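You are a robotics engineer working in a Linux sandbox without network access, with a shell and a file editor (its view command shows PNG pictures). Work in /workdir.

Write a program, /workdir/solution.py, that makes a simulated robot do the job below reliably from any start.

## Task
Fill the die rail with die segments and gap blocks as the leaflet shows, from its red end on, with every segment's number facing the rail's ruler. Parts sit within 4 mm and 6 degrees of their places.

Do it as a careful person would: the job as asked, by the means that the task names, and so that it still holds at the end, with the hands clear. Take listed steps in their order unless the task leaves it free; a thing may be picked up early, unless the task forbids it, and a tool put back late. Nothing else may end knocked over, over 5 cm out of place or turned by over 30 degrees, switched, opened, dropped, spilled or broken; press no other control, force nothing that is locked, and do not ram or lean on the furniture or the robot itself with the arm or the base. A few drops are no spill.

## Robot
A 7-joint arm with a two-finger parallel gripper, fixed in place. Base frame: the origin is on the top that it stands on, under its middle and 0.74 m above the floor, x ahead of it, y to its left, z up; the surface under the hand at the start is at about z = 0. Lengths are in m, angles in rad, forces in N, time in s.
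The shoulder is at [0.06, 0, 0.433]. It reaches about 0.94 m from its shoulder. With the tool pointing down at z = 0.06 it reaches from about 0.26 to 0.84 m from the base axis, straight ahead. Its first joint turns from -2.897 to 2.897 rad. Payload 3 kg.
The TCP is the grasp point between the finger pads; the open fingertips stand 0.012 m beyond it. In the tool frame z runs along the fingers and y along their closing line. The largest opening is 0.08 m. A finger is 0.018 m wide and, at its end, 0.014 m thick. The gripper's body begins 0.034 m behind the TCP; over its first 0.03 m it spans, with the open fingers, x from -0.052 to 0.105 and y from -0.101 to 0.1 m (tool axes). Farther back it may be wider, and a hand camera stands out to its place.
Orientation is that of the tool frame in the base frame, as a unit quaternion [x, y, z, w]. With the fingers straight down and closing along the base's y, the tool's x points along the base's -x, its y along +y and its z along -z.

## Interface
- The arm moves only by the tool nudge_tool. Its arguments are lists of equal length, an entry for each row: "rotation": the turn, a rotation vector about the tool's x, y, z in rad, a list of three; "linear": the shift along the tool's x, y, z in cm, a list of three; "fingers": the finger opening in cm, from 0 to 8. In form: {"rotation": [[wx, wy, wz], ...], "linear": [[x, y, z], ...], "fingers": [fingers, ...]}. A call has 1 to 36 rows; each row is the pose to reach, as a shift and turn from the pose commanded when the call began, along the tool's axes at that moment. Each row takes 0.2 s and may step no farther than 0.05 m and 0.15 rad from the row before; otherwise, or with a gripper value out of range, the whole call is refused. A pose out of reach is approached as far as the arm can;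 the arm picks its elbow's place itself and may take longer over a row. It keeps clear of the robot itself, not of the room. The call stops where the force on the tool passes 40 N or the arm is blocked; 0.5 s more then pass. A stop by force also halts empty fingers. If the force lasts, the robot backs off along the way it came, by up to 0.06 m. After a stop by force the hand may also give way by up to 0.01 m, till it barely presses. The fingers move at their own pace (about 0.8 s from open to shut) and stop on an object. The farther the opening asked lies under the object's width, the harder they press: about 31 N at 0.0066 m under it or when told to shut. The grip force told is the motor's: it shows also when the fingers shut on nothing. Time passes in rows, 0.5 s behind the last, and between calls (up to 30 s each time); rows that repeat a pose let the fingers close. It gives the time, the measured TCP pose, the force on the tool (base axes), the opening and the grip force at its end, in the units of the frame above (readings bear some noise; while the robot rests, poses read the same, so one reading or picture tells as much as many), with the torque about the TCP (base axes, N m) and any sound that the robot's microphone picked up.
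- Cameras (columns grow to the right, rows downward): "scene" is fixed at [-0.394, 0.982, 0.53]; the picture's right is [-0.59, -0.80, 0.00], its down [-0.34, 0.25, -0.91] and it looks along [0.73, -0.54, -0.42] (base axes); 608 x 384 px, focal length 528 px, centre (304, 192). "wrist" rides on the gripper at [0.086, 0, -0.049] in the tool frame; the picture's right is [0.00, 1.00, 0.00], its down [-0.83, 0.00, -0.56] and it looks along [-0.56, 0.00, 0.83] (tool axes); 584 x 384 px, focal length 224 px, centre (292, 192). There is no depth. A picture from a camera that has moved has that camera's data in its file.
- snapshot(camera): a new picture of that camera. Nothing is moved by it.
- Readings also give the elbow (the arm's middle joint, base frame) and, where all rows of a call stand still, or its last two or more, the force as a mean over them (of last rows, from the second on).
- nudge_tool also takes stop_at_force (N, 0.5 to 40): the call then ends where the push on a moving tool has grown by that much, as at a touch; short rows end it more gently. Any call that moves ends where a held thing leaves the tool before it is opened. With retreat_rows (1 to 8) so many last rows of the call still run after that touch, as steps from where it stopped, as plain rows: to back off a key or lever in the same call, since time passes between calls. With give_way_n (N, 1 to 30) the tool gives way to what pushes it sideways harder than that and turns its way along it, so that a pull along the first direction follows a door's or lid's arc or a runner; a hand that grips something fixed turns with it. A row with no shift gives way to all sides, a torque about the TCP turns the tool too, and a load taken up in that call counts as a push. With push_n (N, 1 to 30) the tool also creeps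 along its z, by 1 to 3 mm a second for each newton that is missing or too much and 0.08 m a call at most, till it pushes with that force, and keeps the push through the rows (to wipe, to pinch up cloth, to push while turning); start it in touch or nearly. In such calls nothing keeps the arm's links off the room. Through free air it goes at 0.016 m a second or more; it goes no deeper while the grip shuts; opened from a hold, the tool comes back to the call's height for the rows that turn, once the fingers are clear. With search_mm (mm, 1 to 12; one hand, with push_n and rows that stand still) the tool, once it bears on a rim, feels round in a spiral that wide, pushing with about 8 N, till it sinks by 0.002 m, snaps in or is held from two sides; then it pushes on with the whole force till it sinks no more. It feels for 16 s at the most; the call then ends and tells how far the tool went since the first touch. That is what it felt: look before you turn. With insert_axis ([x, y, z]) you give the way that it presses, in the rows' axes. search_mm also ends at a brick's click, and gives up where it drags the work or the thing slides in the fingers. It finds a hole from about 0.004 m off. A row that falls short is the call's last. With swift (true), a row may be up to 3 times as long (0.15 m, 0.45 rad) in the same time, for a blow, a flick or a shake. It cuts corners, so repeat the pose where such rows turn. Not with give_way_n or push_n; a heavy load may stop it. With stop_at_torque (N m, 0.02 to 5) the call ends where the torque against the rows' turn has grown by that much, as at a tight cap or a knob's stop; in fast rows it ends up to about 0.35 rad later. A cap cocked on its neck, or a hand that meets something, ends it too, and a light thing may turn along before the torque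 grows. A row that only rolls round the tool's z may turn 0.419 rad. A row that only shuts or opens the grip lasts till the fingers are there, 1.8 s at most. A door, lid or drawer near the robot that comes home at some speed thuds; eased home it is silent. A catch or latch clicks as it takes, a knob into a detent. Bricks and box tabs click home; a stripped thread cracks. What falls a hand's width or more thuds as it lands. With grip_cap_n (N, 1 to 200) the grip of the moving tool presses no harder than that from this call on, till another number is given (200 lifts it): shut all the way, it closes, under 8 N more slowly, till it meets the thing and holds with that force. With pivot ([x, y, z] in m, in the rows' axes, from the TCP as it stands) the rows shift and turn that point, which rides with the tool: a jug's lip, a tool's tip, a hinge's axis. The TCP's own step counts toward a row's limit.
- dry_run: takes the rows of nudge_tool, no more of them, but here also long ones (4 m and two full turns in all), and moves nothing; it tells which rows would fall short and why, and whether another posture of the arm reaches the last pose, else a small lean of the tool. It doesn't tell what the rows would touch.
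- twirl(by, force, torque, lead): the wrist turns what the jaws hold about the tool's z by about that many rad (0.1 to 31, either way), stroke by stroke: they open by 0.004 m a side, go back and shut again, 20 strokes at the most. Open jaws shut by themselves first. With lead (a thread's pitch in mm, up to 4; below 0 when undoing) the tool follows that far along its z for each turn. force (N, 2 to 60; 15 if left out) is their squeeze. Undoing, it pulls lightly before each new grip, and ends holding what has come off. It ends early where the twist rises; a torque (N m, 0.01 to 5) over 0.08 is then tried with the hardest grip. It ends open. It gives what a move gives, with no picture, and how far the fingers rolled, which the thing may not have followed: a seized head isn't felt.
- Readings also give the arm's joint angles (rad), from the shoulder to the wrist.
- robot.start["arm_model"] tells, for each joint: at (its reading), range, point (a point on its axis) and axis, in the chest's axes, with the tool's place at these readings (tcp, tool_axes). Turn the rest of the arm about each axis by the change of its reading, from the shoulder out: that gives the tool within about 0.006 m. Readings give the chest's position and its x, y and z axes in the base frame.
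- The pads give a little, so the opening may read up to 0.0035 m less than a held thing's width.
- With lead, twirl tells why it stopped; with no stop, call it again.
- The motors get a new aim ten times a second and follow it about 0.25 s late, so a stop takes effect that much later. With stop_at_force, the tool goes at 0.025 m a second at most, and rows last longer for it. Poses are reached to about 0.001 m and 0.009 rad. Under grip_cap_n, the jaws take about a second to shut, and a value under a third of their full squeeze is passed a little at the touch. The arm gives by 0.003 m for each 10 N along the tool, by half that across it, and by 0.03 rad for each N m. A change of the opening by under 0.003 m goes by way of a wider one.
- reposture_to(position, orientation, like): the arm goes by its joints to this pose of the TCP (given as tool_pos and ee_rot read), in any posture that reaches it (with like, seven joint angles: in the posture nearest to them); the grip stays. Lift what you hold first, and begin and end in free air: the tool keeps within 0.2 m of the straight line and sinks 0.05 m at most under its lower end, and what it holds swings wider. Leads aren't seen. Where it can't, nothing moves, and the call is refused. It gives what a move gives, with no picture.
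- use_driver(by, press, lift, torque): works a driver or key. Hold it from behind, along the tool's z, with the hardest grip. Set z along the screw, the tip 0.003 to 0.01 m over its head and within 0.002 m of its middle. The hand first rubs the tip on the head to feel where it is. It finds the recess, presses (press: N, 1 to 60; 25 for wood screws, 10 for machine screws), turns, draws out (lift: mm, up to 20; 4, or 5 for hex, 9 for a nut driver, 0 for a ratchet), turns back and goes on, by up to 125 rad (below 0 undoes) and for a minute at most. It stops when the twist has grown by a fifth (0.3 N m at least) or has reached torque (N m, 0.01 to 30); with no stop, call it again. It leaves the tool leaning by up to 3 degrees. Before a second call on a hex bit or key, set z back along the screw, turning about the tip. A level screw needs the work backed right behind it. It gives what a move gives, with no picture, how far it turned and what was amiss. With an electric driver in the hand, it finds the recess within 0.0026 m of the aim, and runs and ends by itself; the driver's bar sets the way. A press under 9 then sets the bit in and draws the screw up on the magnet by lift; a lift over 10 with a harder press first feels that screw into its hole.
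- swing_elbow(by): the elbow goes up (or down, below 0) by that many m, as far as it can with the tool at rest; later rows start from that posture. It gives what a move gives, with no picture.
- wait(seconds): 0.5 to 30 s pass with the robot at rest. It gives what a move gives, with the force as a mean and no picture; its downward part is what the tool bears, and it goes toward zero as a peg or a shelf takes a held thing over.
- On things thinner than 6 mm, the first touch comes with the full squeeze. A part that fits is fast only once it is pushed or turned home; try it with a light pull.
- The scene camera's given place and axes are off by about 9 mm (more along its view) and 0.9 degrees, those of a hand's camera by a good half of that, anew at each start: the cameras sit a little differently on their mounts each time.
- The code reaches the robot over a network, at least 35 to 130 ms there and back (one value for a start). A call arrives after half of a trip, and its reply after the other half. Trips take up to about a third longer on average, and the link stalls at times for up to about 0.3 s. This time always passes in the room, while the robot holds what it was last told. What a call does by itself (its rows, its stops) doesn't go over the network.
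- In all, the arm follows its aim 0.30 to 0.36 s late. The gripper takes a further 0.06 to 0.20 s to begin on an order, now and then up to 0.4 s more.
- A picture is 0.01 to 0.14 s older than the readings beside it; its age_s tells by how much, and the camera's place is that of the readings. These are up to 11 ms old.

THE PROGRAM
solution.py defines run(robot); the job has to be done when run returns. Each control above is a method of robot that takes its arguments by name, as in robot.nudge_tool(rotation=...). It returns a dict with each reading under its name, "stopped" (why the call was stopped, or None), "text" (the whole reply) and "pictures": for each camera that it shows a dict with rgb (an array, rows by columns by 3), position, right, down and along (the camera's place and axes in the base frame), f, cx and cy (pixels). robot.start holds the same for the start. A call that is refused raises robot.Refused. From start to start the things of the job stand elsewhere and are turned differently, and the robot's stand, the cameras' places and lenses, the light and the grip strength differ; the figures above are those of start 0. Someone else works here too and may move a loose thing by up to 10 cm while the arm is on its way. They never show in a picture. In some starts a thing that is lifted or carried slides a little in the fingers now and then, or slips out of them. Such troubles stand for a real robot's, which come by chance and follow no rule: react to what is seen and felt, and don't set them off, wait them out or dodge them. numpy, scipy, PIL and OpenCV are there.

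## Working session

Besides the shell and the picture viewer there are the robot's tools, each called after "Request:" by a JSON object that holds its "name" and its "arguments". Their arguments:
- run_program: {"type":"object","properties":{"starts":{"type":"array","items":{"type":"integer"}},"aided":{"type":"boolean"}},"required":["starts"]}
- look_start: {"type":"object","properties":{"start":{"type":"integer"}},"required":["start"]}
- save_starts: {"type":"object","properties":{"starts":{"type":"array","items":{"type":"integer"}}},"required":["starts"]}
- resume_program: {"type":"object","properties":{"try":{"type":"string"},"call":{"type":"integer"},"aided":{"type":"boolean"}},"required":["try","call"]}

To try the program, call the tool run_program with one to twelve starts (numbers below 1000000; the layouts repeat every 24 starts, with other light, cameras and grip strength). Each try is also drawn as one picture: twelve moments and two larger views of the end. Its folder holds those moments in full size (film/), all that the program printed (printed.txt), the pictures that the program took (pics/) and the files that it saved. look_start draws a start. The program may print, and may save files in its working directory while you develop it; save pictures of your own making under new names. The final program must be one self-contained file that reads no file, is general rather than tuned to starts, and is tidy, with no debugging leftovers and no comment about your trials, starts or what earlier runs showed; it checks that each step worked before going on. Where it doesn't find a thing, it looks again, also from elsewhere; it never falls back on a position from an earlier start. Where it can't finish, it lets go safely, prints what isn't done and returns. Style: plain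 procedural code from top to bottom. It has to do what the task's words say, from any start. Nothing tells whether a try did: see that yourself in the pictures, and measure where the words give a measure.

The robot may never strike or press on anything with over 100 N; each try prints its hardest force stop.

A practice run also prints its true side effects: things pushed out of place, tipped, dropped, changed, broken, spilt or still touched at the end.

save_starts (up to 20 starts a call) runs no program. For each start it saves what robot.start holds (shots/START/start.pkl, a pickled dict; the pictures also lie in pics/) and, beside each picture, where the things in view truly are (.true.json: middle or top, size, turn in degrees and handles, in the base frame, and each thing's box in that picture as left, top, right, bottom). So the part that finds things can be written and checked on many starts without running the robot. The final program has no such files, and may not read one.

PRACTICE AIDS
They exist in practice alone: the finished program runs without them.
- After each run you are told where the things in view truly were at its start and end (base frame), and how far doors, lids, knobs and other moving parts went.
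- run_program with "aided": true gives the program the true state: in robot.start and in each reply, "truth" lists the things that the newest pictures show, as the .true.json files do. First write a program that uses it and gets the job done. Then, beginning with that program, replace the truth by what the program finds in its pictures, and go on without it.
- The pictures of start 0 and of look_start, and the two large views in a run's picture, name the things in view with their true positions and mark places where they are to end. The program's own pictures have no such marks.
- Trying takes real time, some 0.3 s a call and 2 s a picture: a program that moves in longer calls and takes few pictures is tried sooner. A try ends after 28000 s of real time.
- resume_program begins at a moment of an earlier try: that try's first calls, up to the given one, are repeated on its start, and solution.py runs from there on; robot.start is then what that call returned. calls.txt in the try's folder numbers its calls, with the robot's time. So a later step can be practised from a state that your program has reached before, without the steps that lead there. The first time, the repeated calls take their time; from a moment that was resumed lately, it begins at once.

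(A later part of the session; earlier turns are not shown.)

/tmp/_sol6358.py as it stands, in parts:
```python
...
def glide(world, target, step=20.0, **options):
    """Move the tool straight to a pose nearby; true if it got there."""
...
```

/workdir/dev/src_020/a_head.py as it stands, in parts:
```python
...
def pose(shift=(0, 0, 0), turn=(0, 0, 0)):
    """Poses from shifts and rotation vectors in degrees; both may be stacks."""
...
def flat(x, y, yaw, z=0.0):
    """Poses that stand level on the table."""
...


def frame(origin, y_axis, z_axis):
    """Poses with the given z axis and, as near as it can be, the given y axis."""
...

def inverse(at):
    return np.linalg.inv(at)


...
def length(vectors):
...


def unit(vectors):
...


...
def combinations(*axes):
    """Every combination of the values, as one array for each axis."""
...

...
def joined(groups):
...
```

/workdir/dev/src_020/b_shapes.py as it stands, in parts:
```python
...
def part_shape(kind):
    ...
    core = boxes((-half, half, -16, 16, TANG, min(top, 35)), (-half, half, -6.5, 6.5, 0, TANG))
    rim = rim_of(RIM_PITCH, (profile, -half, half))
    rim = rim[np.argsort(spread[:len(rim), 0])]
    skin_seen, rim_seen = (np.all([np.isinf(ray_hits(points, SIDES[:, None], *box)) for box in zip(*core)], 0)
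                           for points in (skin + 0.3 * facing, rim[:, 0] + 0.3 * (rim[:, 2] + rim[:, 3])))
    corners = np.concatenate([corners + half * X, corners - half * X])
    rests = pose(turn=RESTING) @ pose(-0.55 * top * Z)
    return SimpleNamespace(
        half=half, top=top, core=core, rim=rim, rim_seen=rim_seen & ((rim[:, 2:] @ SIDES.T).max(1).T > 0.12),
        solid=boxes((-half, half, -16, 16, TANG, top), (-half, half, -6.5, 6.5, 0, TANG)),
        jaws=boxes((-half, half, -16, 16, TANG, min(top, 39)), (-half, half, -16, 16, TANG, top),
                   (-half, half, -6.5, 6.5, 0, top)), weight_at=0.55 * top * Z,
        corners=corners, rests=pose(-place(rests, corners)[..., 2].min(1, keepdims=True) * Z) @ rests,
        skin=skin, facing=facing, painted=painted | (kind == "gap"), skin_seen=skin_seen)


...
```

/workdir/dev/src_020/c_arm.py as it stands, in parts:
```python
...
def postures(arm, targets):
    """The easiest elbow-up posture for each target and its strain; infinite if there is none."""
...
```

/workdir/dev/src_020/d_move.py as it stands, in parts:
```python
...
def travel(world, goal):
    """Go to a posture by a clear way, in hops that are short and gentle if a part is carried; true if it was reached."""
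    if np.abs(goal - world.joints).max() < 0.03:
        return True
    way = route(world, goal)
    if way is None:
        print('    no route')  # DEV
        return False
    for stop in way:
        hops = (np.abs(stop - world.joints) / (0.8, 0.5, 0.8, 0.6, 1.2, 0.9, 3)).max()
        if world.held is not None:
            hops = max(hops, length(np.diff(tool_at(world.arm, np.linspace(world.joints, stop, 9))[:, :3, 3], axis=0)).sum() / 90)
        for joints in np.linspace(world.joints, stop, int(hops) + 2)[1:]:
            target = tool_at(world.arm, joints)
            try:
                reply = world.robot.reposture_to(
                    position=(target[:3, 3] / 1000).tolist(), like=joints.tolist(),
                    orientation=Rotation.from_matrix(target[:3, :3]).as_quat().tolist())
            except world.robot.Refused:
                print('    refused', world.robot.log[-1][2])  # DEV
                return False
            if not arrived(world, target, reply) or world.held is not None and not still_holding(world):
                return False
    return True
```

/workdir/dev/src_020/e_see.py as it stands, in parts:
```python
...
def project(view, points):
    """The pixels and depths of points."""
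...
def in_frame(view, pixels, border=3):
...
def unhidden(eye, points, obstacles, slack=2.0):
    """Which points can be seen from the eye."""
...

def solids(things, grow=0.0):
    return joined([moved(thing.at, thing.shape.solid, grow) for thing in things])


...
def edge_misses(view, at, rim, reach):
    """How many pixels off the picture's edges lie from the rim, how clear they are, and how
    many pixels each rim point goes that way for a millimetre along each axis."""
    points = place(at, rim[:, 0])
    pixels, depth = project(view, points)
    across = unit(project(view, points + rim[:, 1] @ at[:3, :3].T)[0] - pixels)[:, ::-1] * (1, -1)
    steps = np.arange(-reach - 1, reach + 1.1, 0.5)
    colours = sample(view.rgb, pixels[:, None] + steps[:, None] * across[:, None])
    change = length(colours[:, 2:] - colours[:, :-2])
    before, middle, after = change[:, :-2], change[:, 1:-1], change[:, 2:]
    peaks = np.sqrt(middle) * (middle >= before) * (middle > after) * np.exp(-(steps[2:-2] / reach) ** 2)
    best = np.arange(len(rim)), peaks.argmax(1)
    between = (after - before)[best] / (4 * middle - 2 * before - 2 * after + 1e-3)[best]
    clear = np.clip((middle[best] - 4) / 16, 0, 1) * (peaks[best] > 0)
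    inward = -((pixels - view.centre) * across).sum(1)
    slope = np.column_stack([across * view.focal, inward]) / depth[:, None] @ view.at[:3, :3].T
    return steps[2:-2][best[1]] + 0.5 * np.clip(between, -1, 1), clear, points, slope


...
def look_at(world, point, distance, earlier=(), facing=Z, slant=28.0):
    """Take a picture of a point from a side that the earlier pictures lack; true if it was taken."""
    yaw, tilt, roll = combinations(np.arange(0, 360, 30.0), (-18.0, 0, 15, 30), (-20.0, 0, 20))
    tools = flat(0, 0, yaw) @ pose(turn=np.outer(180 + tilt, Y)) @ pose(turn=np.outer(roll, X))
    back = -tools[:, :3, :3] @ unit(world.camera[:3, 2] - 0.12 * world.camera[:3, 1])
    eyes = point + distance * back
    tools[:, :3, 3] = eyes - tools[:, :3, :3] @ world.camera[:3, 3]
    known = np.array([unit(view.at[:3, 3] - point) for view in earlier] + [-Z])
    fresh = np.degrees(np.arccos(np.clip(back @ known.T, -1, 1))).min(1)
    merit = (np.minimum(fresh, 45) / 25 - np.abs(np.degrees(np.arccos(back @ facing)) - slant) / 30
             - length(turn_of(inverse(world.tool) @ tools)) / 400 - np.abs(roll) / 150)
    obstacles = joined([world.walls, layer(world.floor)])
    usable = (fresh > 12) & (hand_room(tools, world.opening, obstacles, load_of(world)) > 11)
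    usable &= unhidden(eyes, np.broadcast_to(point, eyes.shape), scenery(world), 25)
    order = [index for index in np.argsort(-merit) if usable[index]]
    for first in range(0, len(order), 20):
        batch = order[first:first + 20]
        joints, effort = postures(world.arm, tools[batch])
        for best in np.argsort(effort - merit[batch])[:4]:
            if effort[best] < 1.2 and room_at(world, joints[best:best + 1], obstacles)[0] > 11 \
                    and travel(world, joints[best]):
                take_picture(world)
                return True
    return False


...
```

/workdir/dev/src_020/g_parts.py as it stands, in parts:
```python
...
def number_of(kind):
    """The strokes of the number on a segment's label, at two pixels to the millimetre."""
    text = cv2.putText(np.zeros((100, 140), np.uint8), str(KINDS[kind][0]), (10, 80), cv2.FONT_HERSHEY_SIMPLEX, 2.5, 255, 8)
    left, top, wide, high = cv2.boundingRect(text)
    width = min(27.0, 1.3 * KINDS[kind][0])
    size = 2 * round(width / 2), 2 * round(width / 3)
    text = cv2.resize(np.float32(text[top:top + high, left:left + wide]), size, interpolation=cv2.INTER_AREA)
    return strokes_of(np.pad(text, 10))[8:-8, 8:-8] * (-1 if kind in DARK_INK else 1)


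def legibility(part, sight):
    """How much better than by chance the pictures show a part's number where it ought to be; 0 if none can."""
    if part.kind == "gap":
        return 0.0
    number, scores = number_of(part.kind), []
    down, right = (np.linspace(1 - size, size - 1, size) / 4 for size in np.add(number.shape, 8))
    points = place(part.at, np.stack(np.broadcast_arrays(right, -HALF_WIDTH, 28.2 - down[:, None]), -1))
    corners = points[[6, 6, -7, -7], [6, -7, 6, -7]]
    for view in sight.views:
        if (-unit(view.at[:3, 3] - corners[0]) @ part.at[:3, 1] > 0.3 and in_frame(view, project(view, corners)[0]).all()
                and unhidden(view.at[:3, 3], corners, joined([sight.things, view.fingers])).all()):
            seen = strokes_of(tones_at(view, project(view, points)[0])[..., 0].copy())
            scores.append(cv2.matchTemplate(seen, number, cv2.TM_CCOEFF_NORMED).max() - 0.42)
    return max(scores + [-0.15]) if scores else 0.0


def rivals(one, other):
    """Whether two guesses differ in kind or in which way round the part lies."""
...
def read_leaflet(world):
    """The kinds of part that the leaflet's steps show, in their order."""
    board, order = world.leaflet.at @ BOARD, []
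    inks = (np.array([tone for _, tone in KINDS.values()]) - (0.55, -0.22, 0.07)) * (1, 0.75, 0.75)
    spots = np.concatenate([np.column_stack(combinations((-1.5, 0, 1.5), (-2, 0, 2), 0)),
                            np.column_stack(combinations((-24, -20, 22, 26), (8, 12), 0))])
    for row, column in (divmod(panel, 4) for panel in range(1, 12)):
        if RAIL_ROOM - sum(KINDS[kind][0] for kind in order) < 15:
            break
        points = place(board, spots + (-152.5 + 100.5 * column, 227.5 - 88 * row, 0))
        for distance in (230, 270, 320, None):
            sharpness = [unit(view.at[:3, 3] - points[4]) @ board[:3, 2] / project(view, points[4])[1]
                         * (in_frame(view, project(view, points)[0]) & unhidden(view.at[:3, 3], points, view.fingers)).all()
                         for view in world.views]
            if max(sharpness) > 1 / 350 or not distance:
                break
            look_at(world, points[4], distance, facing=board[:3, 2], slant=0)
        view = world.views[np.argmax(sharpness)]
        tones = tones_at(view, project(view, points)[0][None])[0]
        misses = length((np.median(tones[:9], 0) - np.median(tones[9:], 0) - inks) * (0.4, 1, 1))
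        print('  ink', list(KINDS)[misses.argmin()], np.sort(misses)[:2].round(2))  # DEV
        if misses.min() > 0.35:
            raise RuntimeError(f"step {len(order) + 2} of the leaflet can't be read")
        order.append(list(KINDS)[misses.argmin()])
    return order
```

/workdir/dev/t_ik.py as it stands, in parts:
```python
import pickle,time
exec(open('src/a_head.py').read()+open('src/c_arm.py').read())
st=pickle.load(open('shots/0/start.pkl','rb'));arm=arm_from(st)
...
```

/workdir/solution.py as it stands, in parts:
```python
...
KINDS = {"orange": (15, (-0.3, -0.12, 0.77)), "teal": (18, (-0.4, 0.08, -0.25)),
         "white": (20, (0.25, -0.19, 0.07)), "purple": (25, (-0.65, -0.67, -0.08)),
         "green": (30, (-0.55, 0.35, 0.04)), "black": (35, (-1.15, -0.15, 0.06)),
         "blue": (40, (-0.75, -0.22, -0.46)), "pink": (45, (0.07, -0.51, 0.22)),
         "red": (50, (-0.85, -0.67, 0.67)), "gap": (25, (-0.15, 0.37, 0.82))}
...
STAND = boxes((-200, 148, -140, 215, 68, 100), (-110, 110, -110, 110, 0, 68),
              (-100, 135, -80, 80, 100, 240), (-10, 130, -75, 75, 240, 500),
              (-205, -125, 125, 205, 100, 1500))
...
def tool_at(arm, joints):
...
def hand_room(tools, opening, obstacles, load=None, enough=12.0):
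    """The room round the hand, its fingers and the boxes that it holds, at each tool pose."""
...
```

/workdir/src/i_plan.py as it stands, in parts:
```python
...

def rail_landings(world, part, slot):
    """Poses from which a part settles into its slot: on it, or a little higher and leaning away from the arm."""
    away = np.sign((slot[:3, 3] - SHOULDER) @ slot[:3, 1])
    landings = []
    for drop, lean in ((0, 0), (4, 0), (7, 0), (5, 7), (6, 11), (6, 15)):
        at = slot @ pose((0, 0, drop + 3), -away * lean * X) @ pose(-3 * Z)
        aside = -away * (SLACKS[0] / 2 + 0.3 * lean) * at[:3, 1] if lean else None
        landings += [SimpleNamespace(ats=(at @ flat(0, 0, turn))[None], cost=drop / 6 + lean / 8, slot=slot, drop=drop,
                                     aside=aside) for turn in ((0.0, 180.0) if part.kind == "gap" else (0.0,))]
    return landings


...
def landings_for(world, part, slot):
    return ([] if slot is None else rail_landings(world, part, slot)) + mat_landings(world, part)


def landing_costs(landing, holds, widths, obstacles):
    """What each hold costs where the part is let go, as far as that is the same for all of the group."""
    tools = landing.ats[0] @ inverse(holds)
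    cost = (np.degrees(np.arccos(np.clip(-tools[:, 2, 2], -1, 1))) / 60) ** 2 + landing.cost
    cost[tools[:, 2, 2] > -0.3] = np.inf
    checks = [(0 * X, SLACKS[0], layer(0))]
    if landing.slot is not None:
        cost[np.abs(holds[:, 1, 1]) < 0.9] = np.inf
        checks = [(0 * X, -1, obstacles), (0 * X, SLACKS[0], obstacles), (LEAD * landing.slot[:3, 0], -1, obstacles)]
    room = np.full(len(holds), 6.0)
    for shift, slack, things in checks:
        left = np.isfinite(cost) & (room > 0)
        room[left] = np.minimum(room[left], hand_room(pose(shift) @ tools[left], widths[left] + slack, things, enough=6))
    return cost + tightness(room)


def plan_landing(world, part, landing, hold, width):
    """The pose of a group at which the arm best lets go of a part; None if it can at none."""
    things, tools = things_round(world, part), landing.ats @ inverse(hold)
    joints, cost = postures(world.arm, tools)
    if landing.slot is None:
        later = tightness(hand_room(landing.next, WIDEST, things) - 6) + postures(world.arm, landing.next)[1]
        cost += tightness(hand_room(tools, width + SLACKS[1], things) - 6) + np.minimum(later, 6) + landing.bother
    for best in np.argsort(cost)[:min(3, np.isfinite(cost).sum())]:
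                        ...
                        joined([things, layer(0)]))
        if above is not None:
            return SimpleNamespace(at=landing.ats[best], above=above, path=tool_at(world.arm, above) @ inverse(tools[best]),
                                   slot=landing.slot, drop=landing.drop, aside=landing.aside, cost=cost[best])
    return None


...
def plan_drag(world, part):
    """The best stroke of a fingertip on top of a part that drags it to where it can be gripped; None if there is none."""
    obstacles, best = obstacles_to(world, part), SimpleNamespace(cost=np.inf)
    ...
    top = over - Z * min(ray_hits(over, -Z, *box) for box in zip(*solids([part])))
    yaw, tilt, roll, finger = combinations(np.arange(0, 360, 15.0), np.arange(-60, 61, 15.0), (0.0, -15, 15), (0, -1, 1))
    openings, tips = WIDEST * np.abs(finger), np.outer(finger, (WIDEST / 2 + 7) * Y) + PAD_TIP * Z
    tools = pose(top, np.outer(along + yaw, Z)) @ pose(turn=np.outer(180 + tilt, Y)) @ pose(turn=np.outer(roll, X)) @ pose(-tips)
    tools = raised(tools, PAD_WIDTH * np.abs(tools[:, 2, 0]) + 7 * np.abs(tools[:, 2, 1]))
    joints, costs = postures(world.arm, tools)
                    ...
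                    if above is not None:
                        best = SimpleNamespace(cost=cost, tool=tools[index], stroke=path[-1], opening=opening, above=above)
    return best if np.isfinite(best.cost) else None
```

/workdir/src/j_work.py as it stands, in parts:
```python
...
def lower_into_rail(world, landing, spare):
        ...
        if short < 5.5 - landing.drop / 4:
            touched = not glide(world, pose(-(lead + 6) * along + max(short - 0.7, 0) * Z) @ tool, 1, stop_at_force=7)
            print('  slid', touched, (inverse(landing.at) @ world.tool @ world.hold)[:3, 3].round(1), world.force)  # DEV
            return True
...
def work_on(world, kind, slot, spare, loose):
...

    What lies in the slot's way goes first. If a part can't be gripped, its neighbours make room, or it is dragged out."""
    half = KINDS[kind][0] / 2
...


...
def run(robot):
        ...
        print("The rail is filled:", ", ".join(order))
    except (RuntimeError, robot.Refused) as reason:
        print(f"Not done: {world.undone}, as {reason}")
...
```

```bash
cd /workdir; python - <<'EOF'
def sub(p,*pairs):
    s=open(p).read()
    for a,b in pairs:
        assert s.count(a)==1,(p,a,s.count(a))
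        s=s.replace(a,b)
    open(p,'w').write(s)
sub('src/d_move.py',
('''"""Go to a posture by a clear way, in hops that are short and gentle if a part is carried; true if it was reached."""''',
 '''"""Go to a posture by a clear way, in short and gentle hops if a part is carried; true if it was reached."""'''),
('''            hops = max(hops, length(np.diff(tool_at(world.arm, np.linspace(world.joints, stop, 9))[:, :3, 3], axis=0)).sum() / 90)
''','''            track = tool_at(world.arm, np.linspace(world.joints, stop, 9))[:, :3, 3]
            hops = max(hops, length(np.diff(track, axis=0)).sum() / 90)
'''))
sub('src/g_parts.py',
('''    text = cv2.putText(np.zeros((100, 140), np.uint8), str(KINDS[kind][0]), (10, 80), cv2.FONT_HERSHEY_SIMPLEX, 2.5, 255, 8)
''','''    text = np.zeros((100, 140), np.uint8)
    cv2.putText(text, str(KINDS[kind][0]), (10, 80), cv2.FONT_HERSHEY_SIMPLEX, 2.5, 255, 8)
'''),
('''        if (-unit(view.at[:3, 3] - corners[0]) @ part.at[:3, 1] > 0.3 and in_frame(view, project(view, corners)[0]).all()
                and unhidden(view.at[:3, 3], corners, joined([sight.things, view.fingers])).all()):
''','''        if -unit(view.at[:3, 3] - corners[0]) @ part.at[:3, 1] > 0.3 and shows_all(view, corners, sight.things):
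'''),
('''                         * (in_frame(view, project(view, points)[0]) & unhidden(view.at[:3, 3], points, view.fingers)).all()
                         for view in world.views]
''','''                         * shows_all(view, points, STAND) for view in world.views]
'''))
sub('src/e_see.py',
('''def solids(things, grow=0.0):''','''def shows_all(view, points, obstacles):
    """Whether a picture shows every one of the points."""
    return (in_frame(view, project(view, points)[0])
            & unhidden(view.at[:3, 3], points, joined([obstacles, view.fingers]))).all()


def solids(things, grow=0.0):'''))
sub('src/i_plan.py',
('''        room[left] = np.minimum(room[left], hand_room(pose(shift) @ tools[left], widths[left] + slack, things, enough=6))
''','''        there = hand_room(pose(shift) @ tools[left], widths[left] + slack, things, enough=6)
        room[left] = np.minimum(room[left], there)
'''),
('''            return SimpleNamespace(at=landing.ats[best], above=above, path=tool_at(world.arm, above) @ inverse(tools[best]),
                                   slot=landing.slot, drop=landing.drop, aside=landing.aside, cost=cost[best])
''','''            return SimpleNamespace(at=landing.ats[best], slot=landing.slot, drop=landing.drop, aside=landing.aside,
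                                   above=above, path=tool_at(world.arm, above) @ inverse(tools[best]), cost=cost[best])
'''),
('''"""The best stroke of a fingertip on top of a part that drags it to where it can be gripped; None if there is none."""''',
 '''"""The best stroke of a fingertip on a part that drags it to where it can be gripped; None if there is none."""'''),
('''    yaw, tilt, roll, finger = combinations(np.arange(0, 360, 15.0), np.arange(-60, 61, 15.0), (0.0, -15, 15), (0, -1, 1))
''','''    yaw, tilt, roll, finger = combinations(np.arange(0, 360, 15.0), np.arange(-60, 61, 15.0),
                                           (0.0, -15, 15), (0, -1, 1))
'''),
('''    tools = pose(top, np.outer(along + yaw, Z)) @ pose(turn=np.outer(180 + tilt, Y)) @ pose(turn=np.outer(roll, X)) @ pose(-tips)
''','''    tools = pose(top) @ pointing_down(along + yaw, tilt, roll) @ pose(-tips)
'''),
('''                        best = SimpleNamespace(cost=cost, tool=tools[index], stroke=path[-1], opening=opening, above=above)
''','''                        best = SimpleNamespace(cost=cost, tool=tools[index], stroke=path[-1],
                                               opening=opening, above=above)
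'''))
sub('src/e_see.py',
('''    tools = flat(0, 0, yaw) @ pose(turn=np.outer(180 + tilt, Y)) @ pose(turn=np.outer(roll, X))
''','''    tools = pointing_down(yaw, tilt, roll)
'''))
sub('src/a_head.py',
('''def inverse(at):''','''def pointing_down(yaw, tilt, roll):
    """Poses with z downward, turned about the vertical and then tilted about their y and their x."""
    return flat(0, 0, yaw) @ pose(turn=np.outer(180 + tilt, Y)) @ pose(turn=np.outer(roll, X))


def inverse(at):'''))
sub('src/j_work.py',
('''What lies in the slot's way goes first. If a part can't be gripped, its neighbours make room, or it is dragged out."""''',
 '''What lies in the slot's way goes first. If a part can't be gripped, its neighbours make room or it is dragged."""'''),
('except (RuntimeError, robot.Refused) as reason','except (RuntimeError, ValueError, robot.Refused) as reason'))
EOF
cat > dev/final.sh <<'EOF'
#!/bin/bash
cd /workdir; cat src/*.py | grep -v '# DEV' > solution.py; python -m py_compile solution.py
EOF
chmod +x dev/final.sh; dev/final.sh; awk 'length>120' solution.py; python - <<'EOF'
import ast,re,collections
s=open('/workdir/solution.py').read();t=ast.parse(s)
names=collections.Counter(n.id for n in ast.walk(t) if isinstance(n,ast.Name) and isinstance(n.ctx,ast.Load))
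for n in t.body:
    if isinstance(n,ast.FunctionDef):
        if not names[n.name]: print('unused function',n.name)
        loads={m.id for m in ast.walk(n) if isinstance(m,ast.Name) and isinstance(m.ctx,ast.Load)}
        for m in ast.walk(n):
            if isinstance(m,ast.Name) and isinstance(m.ctx,ast.Store) and m.id not in loads and m.id!='_': print('unused local',n.name,m.id)
            if isinstance(m,ast.arg) and m.arg not in loads: print('unused arg',n.name,m.arg)
        if not ast.get_docstring(n): print('nodoc',n.name,end='; ')
    if isinstance(n,ast.Assign):
        for m in ast.walk(n):
            if isinstance(m,ast.Name) and isinstance(m.ctx,ast.Store) and not names[m.id]: print('unused const',m.id)
attrs=collections.Counter(n.attr for n in ast.walk(t) if isinstance(n,ast.Attribute) and isinstance(n.ctx,ast.Load))
for n in ast.walk(t):
    if isinstance(n,ast.Call) and getattr(n.func,'id','')=='SimpleNamespace':
        for k in n.keywords:
            if not attrs[k.arg]: print('unused field',k.arg)
EOF
wc solution.py; grep -n 'print\|open(' solution.py
```

```text
nodoc inverse; nodoc place; nodoc length; nodoc unit; nodoc heading; nodoc bearing; nodoc joined; nodoc moved; nodoc block; nodoc grooved; nodoc rack_shape; nodoc tool_at; nodoc arm_room; nodoc raised; nodoc set_fingers; nodoc still_holding; nodoc way_between; nodoc in_frame; nodoc tones_at; nodoc solids; nodoc take_picture; unused local table_map depth
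nodoc fit_fixtures; nodoc likeness; nodoc new_part; nodoc but; nodoc leans; nodoc in_groove; nodoc strokes_of; nodoc distinct; nodoc find_parts_near; nodoc things_round; nodoc obstacles_to; unused arg rail_landings world
nodoc landings_for; unused local lower_into_rail touched
nodoc run; unused field top
 1757 11048 87309 solution.py
217:    """The leaning board: x runs along its lower edge, and its print faces -y."""
1752:        print("The rail is filled:", ", ".join(order))
1754:        print(f"Not done: {world.undone}, as {reason}")
```

```bash
cd /workdir; python - <<'EOF'
def sub(p,*pairs):
    s=open(p).read()
    for a,b in pairs:
        assert s.count(a)==1,(p,a,s.count(a))
        s=s.replace(a,b)
    open(p,'w').write(s)
def doc(p,*pairs):
    s=open(p).read()
    import re
    for name,text in pairs:
        s,n=re.subn(r'(def %s\(.*\):\n)'%name,lambda m:m[1]+'    """'+text+'"""\n',s);assert n==1,name
    open(p,'w').write(s)
sub('src/f_fixtures.py',("        pixels, depth = project(view, points)\n        bright","        pixels = project(view, points)[0]\n        bright"))
sub('src/i_plan.py',("def rail_landings(world, part, slot)","def rail_landings(part, slot)"),("else rail_landings(world, part, slot)","else rail_landings(part, slot)"))
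sub('src/j_work.py',("touched = not glide(world, pose(-(lead","glide(world, pose(-(lead"),("print('  slid', touched, ","print('  slid', "))
sub('src/b_shapes.py',("half=half, top=top, core","half=half, core"))
doc('src/a_head.py',('place','Points given in the frame of a pose, in the frame that the pose is given in.'),('joined','Groups of boxes, or other tuples of arrays, as one.'),('moved','A group of boxes set at a pose and grown on every side.'),('bearing','Level unit vectors with the given headings.'))
doc('src/b_shapes.py',('rack_shape','A rack: x runs along its groove, from its middle.'))
doc('src/c_arm.py',('arm_room',"The room round the arm's links, in each of the postures."))
doc('src/e_see.py',('tones_at',"The tones at a table of pixels, against the mat's."),('solids','The boxes of some things, in the base frame.'))
doc('src/g_parts.py',('likeness','How densely a tone with that mean and spread falls on the given ones.'),('leans','Whether a part is in none of the turns in which it could rest by itself.'),('distinct','The first of each set of guesses that are no rivals.'))
doc('src/i_plan.py',('things_round','The boxes of everything but the part and the table.'))
doc('src/j_work.py',('run','Survey the bench, read the leaflet, find the parts, fill the rail and withdraw.'))
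EOF
dev/mk.sh dev/shim.py
```

```text
(no output)
```

Request:
{"name": "run_program", "arguments": {"starts": [160,161,162,163,164,165,166,167,168,169,170,171]}}

```text
start 160: the program ran to its end; ended at 982 s after 427 calls; force stops 0; side effects: none; picture: runs/024_start160/film.png
truly, at the start (base frame, m): red die segment middle [0.778, 0.108, 0.021], turned -137.0 degrees; white die segment middle [0.291, -0.285, 0.021], turned -145.0 degrees; gap block middle [0.629, 0.268, 0.015], turned 19.0 degrees; blue die segment middle [0.484, -0.062, 0.021], turned 79.0 degrees; orange die segment middle [0.648, 0.084, 0.021], turned 119.0 degrees; green die segment middle [0.452, 0.041, 0.021], turned -137.0 degrees; gap block middle [0.144, -0.247, 0.015], turned -112.0 degrees; purple die segment middle [0.541, -0.013, 0.021], turned -110.0 degrees; black die segment middle [0.379, -0.016, 0.021], turned 135.0 degrees; leaflet middle [0.597, -0.206, 0.133], turned -144.0 degrees; teal die segment middle [0.177, -0.29, 0.03], turned -135.0 degrees
truly, at the end (base frame, m): red die segment middle [0.476, 0.173, 0.043], turned -135.0 degrees; white die segment middle [0.452, 0.148, 0.043], turned -135.0 degrees; gap block middle [0.436, 0.132, 0.037], turned -135.0 degrees; blue die segment middle [0.413, 0.109, 0.043], turned -135.0 degrees; orange die segment middle [0.394, 0.089, 0.043], turned -135.0 degrees; green die segment middle [0.378, 0.074, 0.043], turned -135.0 degrees; gap block middle [0.358, 0.054, 0.037], turned -135.0 degrees; purple die segment middle [0.341, 0.036, 0.043], turned -135.0 degrees; black die segment middle [0.319, 0.015, 0.043], turned -135.0 degrees; leaflet middle [0.597, -0.206, 0.133], turned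 -144.0 degrees; teal die segment middle [0.177, -0.29, 0.03], turned -135.0 degrees
confirm 2 [('black', 3.3, 0.7), ('black', 3.9, 0.61)]  shift 0.9 behind 0.0 -3.6
The rail is filled: red, white, gap, blue, orange, green, gap, purple, black
real 1469 s, cpu 243 s, calls 428

start 161: the program ran to its end; ended at 1475 s after 618 calls; force stops 0; side effects: none; picture: runs/024_start161/film.png
truly, at the start (base frame, m): red die segment middle [0.28, 0.322, 0.016], turned 176.0 degrees; white die segment middle [0.417, -0.051, 0.021], turned -177.0 degrees; gap block middle [0.201, 0.754, 0.015], turned 78.0 degrees; blue die segment middle [0.388, 0.269, 0.021], turned -131.0 degrees; orange die segment middle [0.411, 0.685, 0.021], turned 27.0 degrees; green die segment middle [0.207, -0.05, 0.021], turned -6.0 degrees; gap block middle [0.264, 0.102, 0.016], turned -55.0 degrees; purple die segment middle [0.289, 0.367, 0.021], turned 93.0 degrees; black die segment middle [0.273, 0.206, 0.021], turned -123.0 degrees; leaflet middle [0.572, 0.434, 0.133], turned -93.0 degrees; pink die segment middle [0.33, 0.59, 0.03], turned -90.0 degrees
truly, at the end (base frame, m): red die segment middle [0.215, 0.459, 0.043], turned -90.0 degrees; white die segment middle [0.215, 0.424, 0.043], turned -90.0 degrees; blue die segment middle [0.215, 0.369, 0.043], turned -90.0 degrees; orange die segment middle [0.215, 0.341, 0.043], turned -90.0 degrees; green die segment middle [0.215, 0.319, 0.043], turned -90.0 degrees; purple die segment middle [0.215, 0.266, 0.043], turned -90.0 degrees; black die segment middle [0.215, 0.236, 0.043], turned -90.0 degrees; leaflet middle [0.572, 0.434, 0.133], turned -93.0 degrees; pink die segment middle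 [0.33, 0.59, 0.03], turned -90.0 degrees
confirm 3 [('black', 3.8, 0.87), ('black', 4.0, 0.87)]  shift 0.6 behind 0.2 -4.5
The rail is filled: red, white, gap, blue, orange, green, gap, purple, black
real 1961 s, cpu 302 s, calls 619

start 162: the program ran to its end; ended at 753 s after 326 calls; force stops 0; side effects: none; picture: runs/024_start162/film.png
truly, at the start (base frame, m): red die segment middle [0.374, -0.34, 0.021], turned -112.0 degrees; white die segment middle [0.043, -0.368, 0.021], turned -144.0 degrees; gap block middle [0.491, -0.34, 0.015], turned -59.0 degrees; blue die segment middle [0.404, -0.25, 0.021], turned -2.0 degrees; orange die segment middle [0.69, -0.356, 0.021], turned -84.0 degrees; green die segment middle [0.317, -0.342, 0.021], turned -8.0 degrees; gap block middle [0.211, -0.222, 0.015], turned -93.0 degrees; purple die segment middle [0.223, -0.348, 0.021], turned -118.0 degrees; black die segment middle [0.141, -0.377, 0.021], turned -114.0 degrees; teal die segment middle [-0.03, -0.28, 0.03], turned -180.0 degrees; leaflet middle [0.401, -0.518, 0.133], turned -172.0 degrees
truly, at the end (base frame, m): red die segment middle [0.509, -0.165, 0.043], turned -180.0 degrees; white die segment middle [0.474, -0.165, 0.043], turned -180.0 degrees; gap block middle [0.452, -0.165, 0.037], turned 180.0 degrees; blue die segment middle [0.419, -0.165, 0.043], turned 180.0 degrees; orange die segment middle [0.392, -0.165, 0.043], turned 180.0 degrees; green die segment middle [0.369, -0.165, 0.043], turned 180.0 degrees; gap block middle [0.342, -0.165, 0.037], turned 0.0 degrees; purple die segment middle [0.317, -0.165, 0.043], turned -180.0 degrees; black die segment middle [0.287, -0.165, 0.043],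 turned -180.0 degrees; teal die segment middle [-0.03, -0.28, 0.03], turned -180.0 degrees; leaflet middle [0.401, -0.518, 0.133], turned -172.0 degrees
confirm 3 [('black', 3.0, 0.85), ('black', 3.0, 0.85)]  shift 0.4 behind 0.0 -4.3
The rail is filled: red, white, gap, blue, orange, green, gap, purple, black
real 1184 s, cpu 174 s, calls 327

start 163: the program ran to its end; ended at 687 s after 300 calls; force stops 0; side effects: none; picture: runs/024_start163/film.png
truly, at the start (base frame, m): red die segment middle [0.34, 0.582, 0.021], turned -16.0 degrees; white die segment middle [0.351, 0.011, 0.021], turned -152.0 degrees; gap block middle [0.145, 0.668, 0.015], turned -173.0 degrees; blue die segment middle [0.255, 0.377, 0.016], turned 167.0 degrees; orange die segment middle [0.199, 0.682, 0.021], turned 4.0 degrees; green die segment middle [0.332, 0.31, 0.021], turned -174.0 degrees; gap block middle [0.234, 0.339, 0.015], turned -59.0 degrees; purple die segment middle [0.348, 0.668, 0.021], turned -104.0 degrees; black die segment middle [0.369, 0.101, 0.021], turned -3.0 degrees; leaflet middle [0.512, 0.4, 0.133], turned -83.0 degrees; pink die segment middle [0.28, 0.59, 0.03], turned -90.0 degrees
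truly, at the end (base frame, m): red die segment middle [0.165, 0.459, 0.043], turned -90.0 degrees; white die segment middle [0.165, 0.424, 0.043], turned -90.0 degrees; gap block middle [0.165, 0.401, 0.037], turned -90.0 degrees; blue die segment middle [0.165, 0.369, 0.043], turned -90.0 degrees; orange die segment middle [0.165, 0.341, 0.043], turned -90.0 degrees; green die segment middle [0.165, 0.319, 0.043], turned -90.0 degrees; gap block middle [0.165, 0.291, 0.037], turned 90.0 degrees; purple die segment middle [0.165, 0.266, 0.043], turned -90.0 degrees; black die segment middle [0.165, 0.236, 0.043], turned -90.0 degrees; leaflet middle [0.512, 0.4, 0.133], turned -83.0 degrees; pink die segment middle [0.28, 0.59, 0.03], turned -90.0 degrees
confirm 2 [('black', 4.4, 0.74), ('black', 4.4, 0.74)]  shift 0.2 behind 0.0 -4.4
The rail is filled: red, white, gap, blue, orange, green, gap, purple, black
real 1146 s, cpu 156 s, calls 301

start 164: the program ran to its end; ended at 1167 s after 488 calls; force stops 1, the hardest at 40 N; side effects: none; picture: runs/024_start164/film.png
truly, at the start (base frame, m): red die segment middle [0.268, 0.47, 0.021], turned -109.0 degrees; white die segment middle [0.4, 0.058, 0.021], turned 37.0 degrees; gap block middle [0.292, 0.348, 0.015], turned -137.0 degrees; blue die segment middle [0.351, 0.325, 0.021], turned 110.0 degrees; orange die segment middle [0.384, 0.777, 0.021], turned -136.0 degrees; green die segment middle [0.386, 0.263, 0.021], turned 54.0 degrees; gap block middle [0.401, -0.01, 0.015], turned 9.0 degrees; purple die segment middle [0.409, 0.531, 0.021], turned -147.0 degrees; black die segment middle [0.404, 0.462, 0.021], turned 7.0 degrees; leaflet middle [0.567, 0.271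, 0.133], turned -85.0 degrees; pink die segment middle [0.33, 0.59, 0.03], turned -90.0 degrees
truly, at the end (base frame, m): red die segment middle [0.215, 0.459, 0.043], turned -90.0 degrees; white die segment middle [0.215, 0.424, 0.043], turned -90.0 degrees; gap block middle [0.215, 0.291, 0.037], turned 90.0 degrees; blue die segment middle [0.215, 0.369, 0.043], turned -90.0 degrees; orange die segment middle [0.215, 0.341, 0.043], turned -90.0 degrees; green die segment middle [0.215, 0.319, 0.043], turned -90.0 degrees; gap block middle [0.215, 0.401, 0.037], turned -90.0 degrees; purple die segment middle [0.215, 0.266, 0.043], turned -90.0 degrees; black die segment middle [0.215, 0.236, 0.043], turned -90.0 degrees; leaflet middle [0.567, 0.271, 0.133], turned -85.0 degrees; pink die segment middle [0.33, 0.59, 0.03], turned -90.0 degrees
confirm 2 [('black', 3.4, 0.82), ('black', 3.4, 0.82)]  shift 0.5 behind 0.0 -3.4
The rail is filled: red, white, gap, blue, orange, green, gap, purple, black
real 1691 s, cpu 279 s, calls 489

start 165: the program ran to its end; ended at 709 s after 316 calls; force stops 0; side effects: none; picture: runs/024_start165/film.png
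truly, at the start (base frame, m): red die segment middle [0.425, -0.324, 0.021], turned 115.0 degrees; white die segment middle [0.274, -0.367, 0.021], turned -115.0 degrees; gap block middle [0.713, -0.086, 0.015], turned 5.0 degrees; blue die segment middle [0.333, -0.225, 0.018], turned -33.0 degrees; orange die segment middle [0.652, -0.346, 0.021], turned -72.0 degrees; green die segment middle [0.185, -0.231, 0.016], turned 87.0 degrees; gap block middle [0.19, -0.431, 0.015], turned 77.0 degrees; purple die segment middle [0.416, -0.234, 0.021], turned -51.0 degrees; black die segment middle [0.093, -0.343, 0.021], turned -174.0 degrees; leaflet middle [0.492, -0.51, 0.133], turned 176.0 degrees; pink die segment middle [0.64, -0.28, 0.03], turned -180.0 degrees
truly, at the end (base frame, m): red die segment middle [0.509, -0.165, 0.043], turned -180.0 degrees; white die segment middle [0.474, -0.165, 0.043], turned -180.0 degrees; gap block middle [0.452, -0.165, 0.037], turned 180.0 degrees; blue die segment middle [0.419, -0.165, 0.043], turned 180.0 degrees; orange die segment middle [0.392, -0.165, 0.043], turned 180.0 degrees; green die segment middle [0.369, -0.165, 0.043], turned 180.0 degrees; gap block middle [0.342, -0.165, 0.037], turned 180.0 degrees; purple die segment middle [0.317, -0.165, 0.043], turned 180.0 degrees; black die segment middle [0.286, -0.165, 0.043], turned 180.0 degrees; leaflet middle [0.492, -0.51, 0.133], turned 176.0 degrees; pink die segment middle [0.64, -0.28, 0.03], turned -180.0 degrees
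confirm 2 [('black', 2.5, 0.72), ('black', 2.5, 0.72)]  shift 0.8 behind 0.0 -2.9
The rail is filled: red, white, gap, blue, orange, green, gap, purple, black
real 1154 s, cpu 151 s, calls 317

start 166: the program ran to its end; ended at 1008 s after 423 calls; force stops 0; side effects: none; picture: runs/024_start166/film.png
truly, at the start (base frame, m): red die segment middle [0.588, 0.121, 0.021], turned 180.0 degrees; white die segment middle [0.325, 0.004, 0.021], turned -176.0 degrees; gap block middle [0.555, 0.225, 0.015], turned -71.0 degrees; blue die segment middle [0.784, 0.282, 0.016], turned 100.0 degrees; orange die segment middle [0.666, 0.39, 0.021], turned 92.0 degrees; green die segment middle [0.531, 0.159, 0.021], turned 29.0 degrees; gap block middle [0.475, -0.03, 0.015], turned -120.0 degrees; purple die segment middle [0.795, 0.326, 0.021], turned 29.0 degrees; black die segment middle [0.421, 0.101, 0.016], turned 144.0 degrees
truly, at the end (base frame, m): red die segment middle [0.548, 0.314, 0.043], turned -135.0 degrees; white die segment middle [0.522, 0.289, 0.043], turned -135.0 degrees; gap block middle [0.429, 0.196, 0.037], turned 45.0 degrees; blue die segment middle [0.484, 0.251, 0.043], turned -135.0 degrees; orange die segment middle [0.464, 0.231, 0.043], turned -135.0 degrees; green die segment middle [0.448, 0.215, 0.043], turned -135.0 degrees; gap block middle [0.507, 0.273, 0.037], turned 45.0 degrees; purple die segment middle [0.411, 0.178, 0.043], turned -135.0 degrees; black die segment middle [0.39, 0.157, 0.043], turned -135.0 degrees
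confirm 3 [('black', 2.1, 0.86), ('black', 2.7, 0.85)]  shift 0.7 behind 0.5 -5.1
The rail is filled: red, white, gap, blue, orange, green, gap, purple, black
real 1470 s, cpu 191 s, calls 424

start 167: the program ran to its end; ended at 705 s after 322 calls; force stops 0; side effects: none; picture: runs/024_start167/film.png
truly, at the start (base frame, m): red die segment middle [0.502, 0.273, 0.021], turned 53.0 degrees; white die segment middle [0.347, -0.089, 0.021], turned -98.0 degrees; gap block middle [0.5, 0.134, 0.015], turned 138.0 degrees; blue die segment middle [0.402, -0.026, 0.021], turned -153.0 degrees; orange die segment middle [0.826, 0.329, 0.021], turned -31.0 degrees; green die segment middle [0.455, 0.218, 0.021], turned -13.0 degrees; gap block middle [0.302, 0.061, 0.015], turned 16.0 degrees; purple die segment middle [0.353, 0.126, 0.021], turned 44.0 degrees; black die segment middle [0.439, 0.153, 0.021], turned -151.0 degrees; leaflet middle [0.668, -0.01, 0.133], turned -144.0 degrees; pink die segment middle [0.651, 0.325, 0.03], turned -135.0 degrees
truly, at the end (base frame, m): red die segment middle [0.477, 0.314, 0.043], turned -135.0 degrees; white die segment middle [0.452, 0.289, 0.043], turned -135.0 degrees; gap block middle [0.436, 0.273, 0.037], turned -135.0 degrees; blue die segment middle [0.413, 0.25, 0.043], turned -135.0 degrees; orange die segment middle [0.393, 0.231, 0.043], turned -135.0 degrees; green die segment middle [0.378, 0.215, 0.043], turned -135.0 degrees; gap block middle [0.358, 0.195, 0.037], turned -135.0 degrees; purple die segment middle [0.341, 0.178, 0.043], turned -135.0 degrees; black die segment middle [0.319, 0.156, 0.043], turned -135.0 degrees; leaflet middle [0.668, -0.01, 0.133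], turned -144.0 degrees; pink die segment middle [0.651, 0.325, 0.03], turned -135.0 degrees
confirm 3 [('black', 3.3, 0.87), ('black', 3.5, 0.85)]  shift 0.2 behind 0.0 -5.4
The rail is filled: red, white, gap, blue, orange, green, gap, purple, black
real 1106 s, cpu 150 s, calls 323

start 168: the program ran to its end; ended at 769 s after 321 calls; force stops 0; side effects: none; picture: runs/024_start168/film.png
truly, at the start (base frame, m): red die segment middle [0.447, 0.752, 0.021], turned 26.0 degrees; white die segment middle [0.4, -0.013, 0.016], turned 103.0 degrees; gap block middle [0.279, 0.71, 0.015], turned 66.0 degrees; blue die segment middle [0.278, 0.453, 0.021], turned -109.0 degrees; orange die segment middle [0.481, 0.593, 0.021], turned -30.0 degrees; green die segment middle [0.414, 0.197, 0.021], turned -4.0 degrees; gap block middle [0.412, 0.122, 0.015], turned -115.0 degrees; purple die segment middle [0.145, 0.62, 0.021], turned 91.0 degrees; black die segment middle [0.365, 0.385, 0.021], turned 144.0 degrees; leaflet middle [0.564, 0.328, 0.133], turned -90.0 degrees; teal die segment middle [0.33, -0.03, 0.03], turned -90.0 degrees
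truly, at the end (base frame, m): red die segment middle [0.215, 0.509, 0.043], turned -90.0 degrees; white die segment middle [0.215, 0.474, 0.043], turned -90.0 degrees; gap block middle [0.215, 0.342, 0.037], turned 90.0 degrees; blue die segment middle [0.215, 0.419, 0.043], turned -90.0 degrees; orange die segment middle [0.215, 0.392, 0.043], turned -90.0 degrees; green die segment middle [0.215, 0.369, 0.043], turned -90.0 degrees; gap block middle [0.215, 0.452, 0.037], turned -90.0 degrees; purple die segment middle [0.215, 0.317, 0.043], turned -90.0 degrees; black die segment middle [0.215, 0.286, 0.043], turned -90.0 degrees; leaflet middle [0.564, 0.328, 0.133], turned -90.0 degrees; teal die segment middle [0.33, -0.03, 0.03], turned -90.0 degrees
confirm 2 [('black', 4.3, 0.87), ('black', 4.3, 0.87)]  shift 0.3 behind 0.0 -4.7
The rail is filled: red, white, gap, blue, orange, green, gap, purple, black
real 1170 s, cpu 157 s, calls 322

start 169: the program ran to its end; ended at 1266 s after 558 calls; force stops 0; side effects: none; picture: runs/024_start169/film.png
truly, at the start (base frame, m): red die segment middle [0.413, -0.291, 0.021], turned -89.0 degrees; white die segment middle [0.15, -0.157, 0.021], turned 108.0 degrees; gap block middle [0.653, -0.05, 0.015], turned -109.0 degrees; blue die segment middle [0.36, -0.26, 0.021], turned 177.0 degrees; orange die segment middle [0.665, -0.297, 0.021], turned -145.0 degrees; green die segment middle [0.503, -0.167, 0.016], turned -50.0 degrees; gap block middle [0.08, -0.306, 0.015], turned -47.0 degrees; purple die segment middle [0.595, -0.067, 0.021], turned -163.0 degrees; black die segment middle [0.544, -0.3, 0.016], turned 42.0 degrees; leaflet middle [0.415, -0.444, 0.133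], turned 179.0 degrees; pink die segment middle [0.64, -0.23, 0.03], turned -180.0 degrees
truly, at the end (base frame, m): red die segment middle [0.509, -0.115, 0.043], turned -180.0 degrees; white die segment middle [0.474, -0.115, 0.043], turned -180.0 degrees; gap block middle [0.452, -0.115, 0.037], turned 0.0 degrees; blue die segment middle [0.419, -0.115, 0.043], turned -180.0 degrees; orange die segment middle [0.392, -0.115, 0.043], turned -180.0 degrees; green die segment middle [0.369, -0.115, 0.043], turned -180.0 degrees; gap block middle [0.342, -0.115, 0.037], turned 0.0 degrees; purple die segment middle [0.317, -0.115, 0.043], turned -180.0 degrees; black die segment middle [0.286, -0.115, 0.043], turned 180.0 degrees; leaflet middle [0.415, -0.444, 0.133], turned 179.0 degrees; pink die segment middle [0.64, -0.23, 0.03], turned -180.0 degrees
confirm 2 [('black', 3.9, 0.82), ('black', 4.0, 0.84)]  shift 0.8 behind 0.3 -4.2
The rail is filled: red, white, gap, blue, orange, green, gap, purple, black
real 1756 s, cpu 276 s, calls 559

start 170: the program ran to its end; ended at 713 s after 322 calls; force stops 0; side effects: none; picture: runs/024_start170/film.png
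truly, at the start (base frame, m): red die segment middle [0.638, -0.21, 0.021], turned -165.0 degrees; white die segment middle [0.231, -0.155, 0.021], turned -92.0 degrees; gap block middle [0.85, -0.227, 0.015], turned 39.0 degrees; blue die segment middle [0.471, -0.327, 0.021], turned 111.0 degrees; orange die segment middle [0.794, -0.319, 0.021], turned 86.0 degrees; green die segment middle [0.154, -0.224, 0.021], turned 139.0 degrees; gap block middle [0.193, -0.379, 0.015], turned 105.0 degrees; purple die segment middle [0.416, -0.285, 0.021], turned -179.0 degrees; black die segment middle [0.523, -0.21, 0.021], turned 172.0 degrees; leaflet middle [0.491, -0.515, 0.133], turned -179.0 degrees; pink die segment middle [0.69, -0.28, 0.03], turned -180.0 degrees
truly, at the end (base frame, m): red die segment middle [0.559, -0.164, 0.043], turned -180.0 degrees; white die segment middle [0.524, -0.165, 0.043], turned -180.0 degrees; gap block middle [0.392, -0.165, 0.037], turned -180.0 degrees; blue die segment middle [0.469, -0.165, 0.043], turned -180.0 degrees; orange die segment middle [0.442, -0.165, 0.043], turned -180.0 degrees; green die segment middle [0.419, -0.165, 0.043], turned -180.0 degrees; gap block middle [0.502, -0.165, 0.037], turned 0.0 degrees; purple die segment middle [0.367, -0.165, 0.043], turned -180.0 degrees; black die segment middle [0.337, -0.165, 0.043], turned -180.0 degrees; leaflet middle [0.491, -0.515, 0.133], turned -179.0 degrees; pink die segment middle [0.69, -0.28, 0.03], turned -180.0 degrees
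confirm 2 [('black', 4.6, 0.92), ('black', 4.7, 0.92)]  shift 0.5 behind 0.1 -4.8
The rail is filled: red, white, gap, blue, orange, green, gap, purple, black
real 1144 s, cpu 166 s, calls 323

start 171: the program ran to its end; ended at 559 s after 252 calls; force stops 0; side effects: none; picture: runs/024_start171/film.png
truly, at the start (base frame, m): red die segment middle [0.753, 0.155, 0.021], turned 44.0 degrees; white die segment middle [0.478, -0.018, 0.021], turned -158.0 degrees; gap block middle [0.627, 0.377, 0.015], turned 81.0 degrees; blue die segment middle [0.538, 0.148, 0.021], turned -60.0 degrees; orange die segment middle [0.5, 0.337, 0.021], turned 107.0 degrees; green die segment middle [0.442, 0.028, 0.021], turned 45.0 degrees; gap block middle [0.327, -0.288, 0.015], turned 84.0 degrees; purple die segment middle [0.465, -0.098, 0.021], turned 143.0 degrees; black die segment middle [0.311, -0.384, 0.021], turned 128.0 degrees; pink die segment middle [0.651, 0.184, 0.03], turned -135.0 degrees; leaflet middle [0.607, -0.196, 0.133], turned -124.0 degrees
truly, at the end (base frame, m): red die segment middle [0.476, 0.173, 0.043], turned -135.0 degrees; white die segment middle [0.452, 0.148, 0.043], turned -135.0 degrees; gap block middle [0.436, 0.132, 0.037], turned -135.0 degrees; blue die segment middle [0.413, 0.109, 0.043], turned -135.0 degrees; orange die segment middle [0.393, 0.09, 0.043], turned -135.0 degrees; green die segment middle [0.377, 0.074, 0.043], turned -135.0 degrees; gap block middle [0.358, 0.054, 0.037], turned -135.0 degrees; purple die segment middle [0.341, 0.036, 0.043], turned -135.0 degrees; black die segment middle [0.319, 0.015, 0.043], turned -135.0 degrees; pink die segment middle [0.651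, 0.184, 0.03], turned -135.0 degrees; leaflet middle [0.607, -0.196, 0.133], turned -124.0 degrees
confirm 3 [('black', 4.0, 0.65), ('black', 4.0, 0.65)]  shift 0.6 behind 0.0 -3.8
The rail is filled: red, white, gap, blue, orange, green, gap, purple, black
real 898 s, cpu 130 s, calls 253
```

```bash
cd /workdir; sed -n '/^stock/,$p' runs/024_start164/out.txt | grep -B14 -A14 'limit' | cut -c1-170; echo; grep -c 'abandon\|pick failed' runs/024_*/out.txt | sed 's/runs.024_start//; s/.out.txt//' | tr '\n' ' '; grep 'DRAG\|restock\|no route\|refused\|abandon [1-9]\|pick failed [1-9]' runs/024_*/out.txt | cut -c1-150; ls runs/024_start161/pics | tail -6
```

```text
  lifted 31.8 [-0.3  0.7 -1. ]
  in hand [-0.5 -0.  -0.8] [-0.  -1.3 -0. ] 1.6 0.71
    short 6.0 stopped in row 19: the force on the tool changed by as much as was asked; the commanded po call 221
  throat [ 4.  -0.1  6.7] [-0.1  0.4 -1.7]
  lowered 4.0 0 [3.9 0.1 0.7] [ 0.8 -0.2 -1.8]
    short 6.2 stopped in row 10: the force on the tool changed by as much as was asked; the commanded po call 223
  slid [ 0.3 -0.1 -0.4] [ 0.2 -1.6 -0.5]
  confirm 1 [('orange', -0.4, 0.71), ('orange', -0.4, 0.71)]  shift 0.2 behind 0.0 -1.4
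5 green Y tilt 0 [ 0.  0. 37.] op 46.0 rail 0 cost 0.8 call 227
  confirm 1 [('green', 8.3, 0.85), ('green', 8.3, 0.85)]  shift 0.6 behind 0.0 -3.0
  at grip [-0.  -0.9 -0.1] [-0.2  0.1  0.1] [-0.2 -0.1 -0.3]
  gripped 31.9 32.0 [-0.15  0.25 -0.09]
  lifted 31.9 [-0.8  1.1 -3.7]
  in hand [-0.9 -0.   2.7] [-0.  -0.8  0. ] 3.2 0.69
    short 2.2 stopped in row 20: the force on the tool passed its limit at 40 N (the readings are from a call 238
  lowered 4.0 0 [4.3 0.  2.9] [-0.7  0.5 -1.6]
    short 6.0 stopped in row 6: the force on the tool changed by as much as was asked; the commanded pos call 239
  slid [ 0.1 -0.   2.9] [ 0.3  0.1 -2.5]
  confirm 1 [('green', 1.5, 0.83), ('green', 1.9, 0.82)]  shift 0.3 behind 0.3 -2.9
6 gap X tilt 20 [ 0. -7. 21.] op 39.0 mat 0 cost 3.7 call 243
  confirm 1 [('gap', 6.4, 0.85), ('gap', 6.4, 0.88)]  shift 1.7 behind 0.2 0.0
spot 2.4 [194.  48.   0.]
  guess 2 [('teal', -1.6, 0.15, -1.2, ''), ('white', -1.7, 0.11, -1.5, '')] [173.  57.  22.] 1.0
  at grip [0.5 0.6 0.3] [-0.  -0.  -0.1] [-0.4  0.4  0.6]
  gripped 24.6 25.0 [0.04 0.08 0.2 ]
  lifted 24.6 [0.  0.  0.2]
  in hand [-0.9 -0.  -0.8] [ 0.  -1.9 -0. ] 2.0 0.69
    short 2.5 stopped in row 8: the force on the tool changed by as much as was asked; the commanded pos call 261
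  set down [-0.7 -0.4  0.3] [0.4 0.3 0.8]

160:4 161:7 162:2 163:0 164:6 165:0 166:3 167:0 168:1 169:11 170:0 171:0 runs/024_start161/out.txt:  abandon 24.1
runs/024_start169/out.txt:  abandon 11.3
runs/024_start169/out.txt:  pick failed 44.9
runs/024_start169/out.txt:  pick failed 45.3
runs/024_start169/out.txt:  pick failed 49.5
runs/024_start169/out.txt:  pick failed 49.6
671_wrist.json
671_wrist.png
673_wrist.json
673_wrist.png
675_wrist.json
675_wrist.png
```

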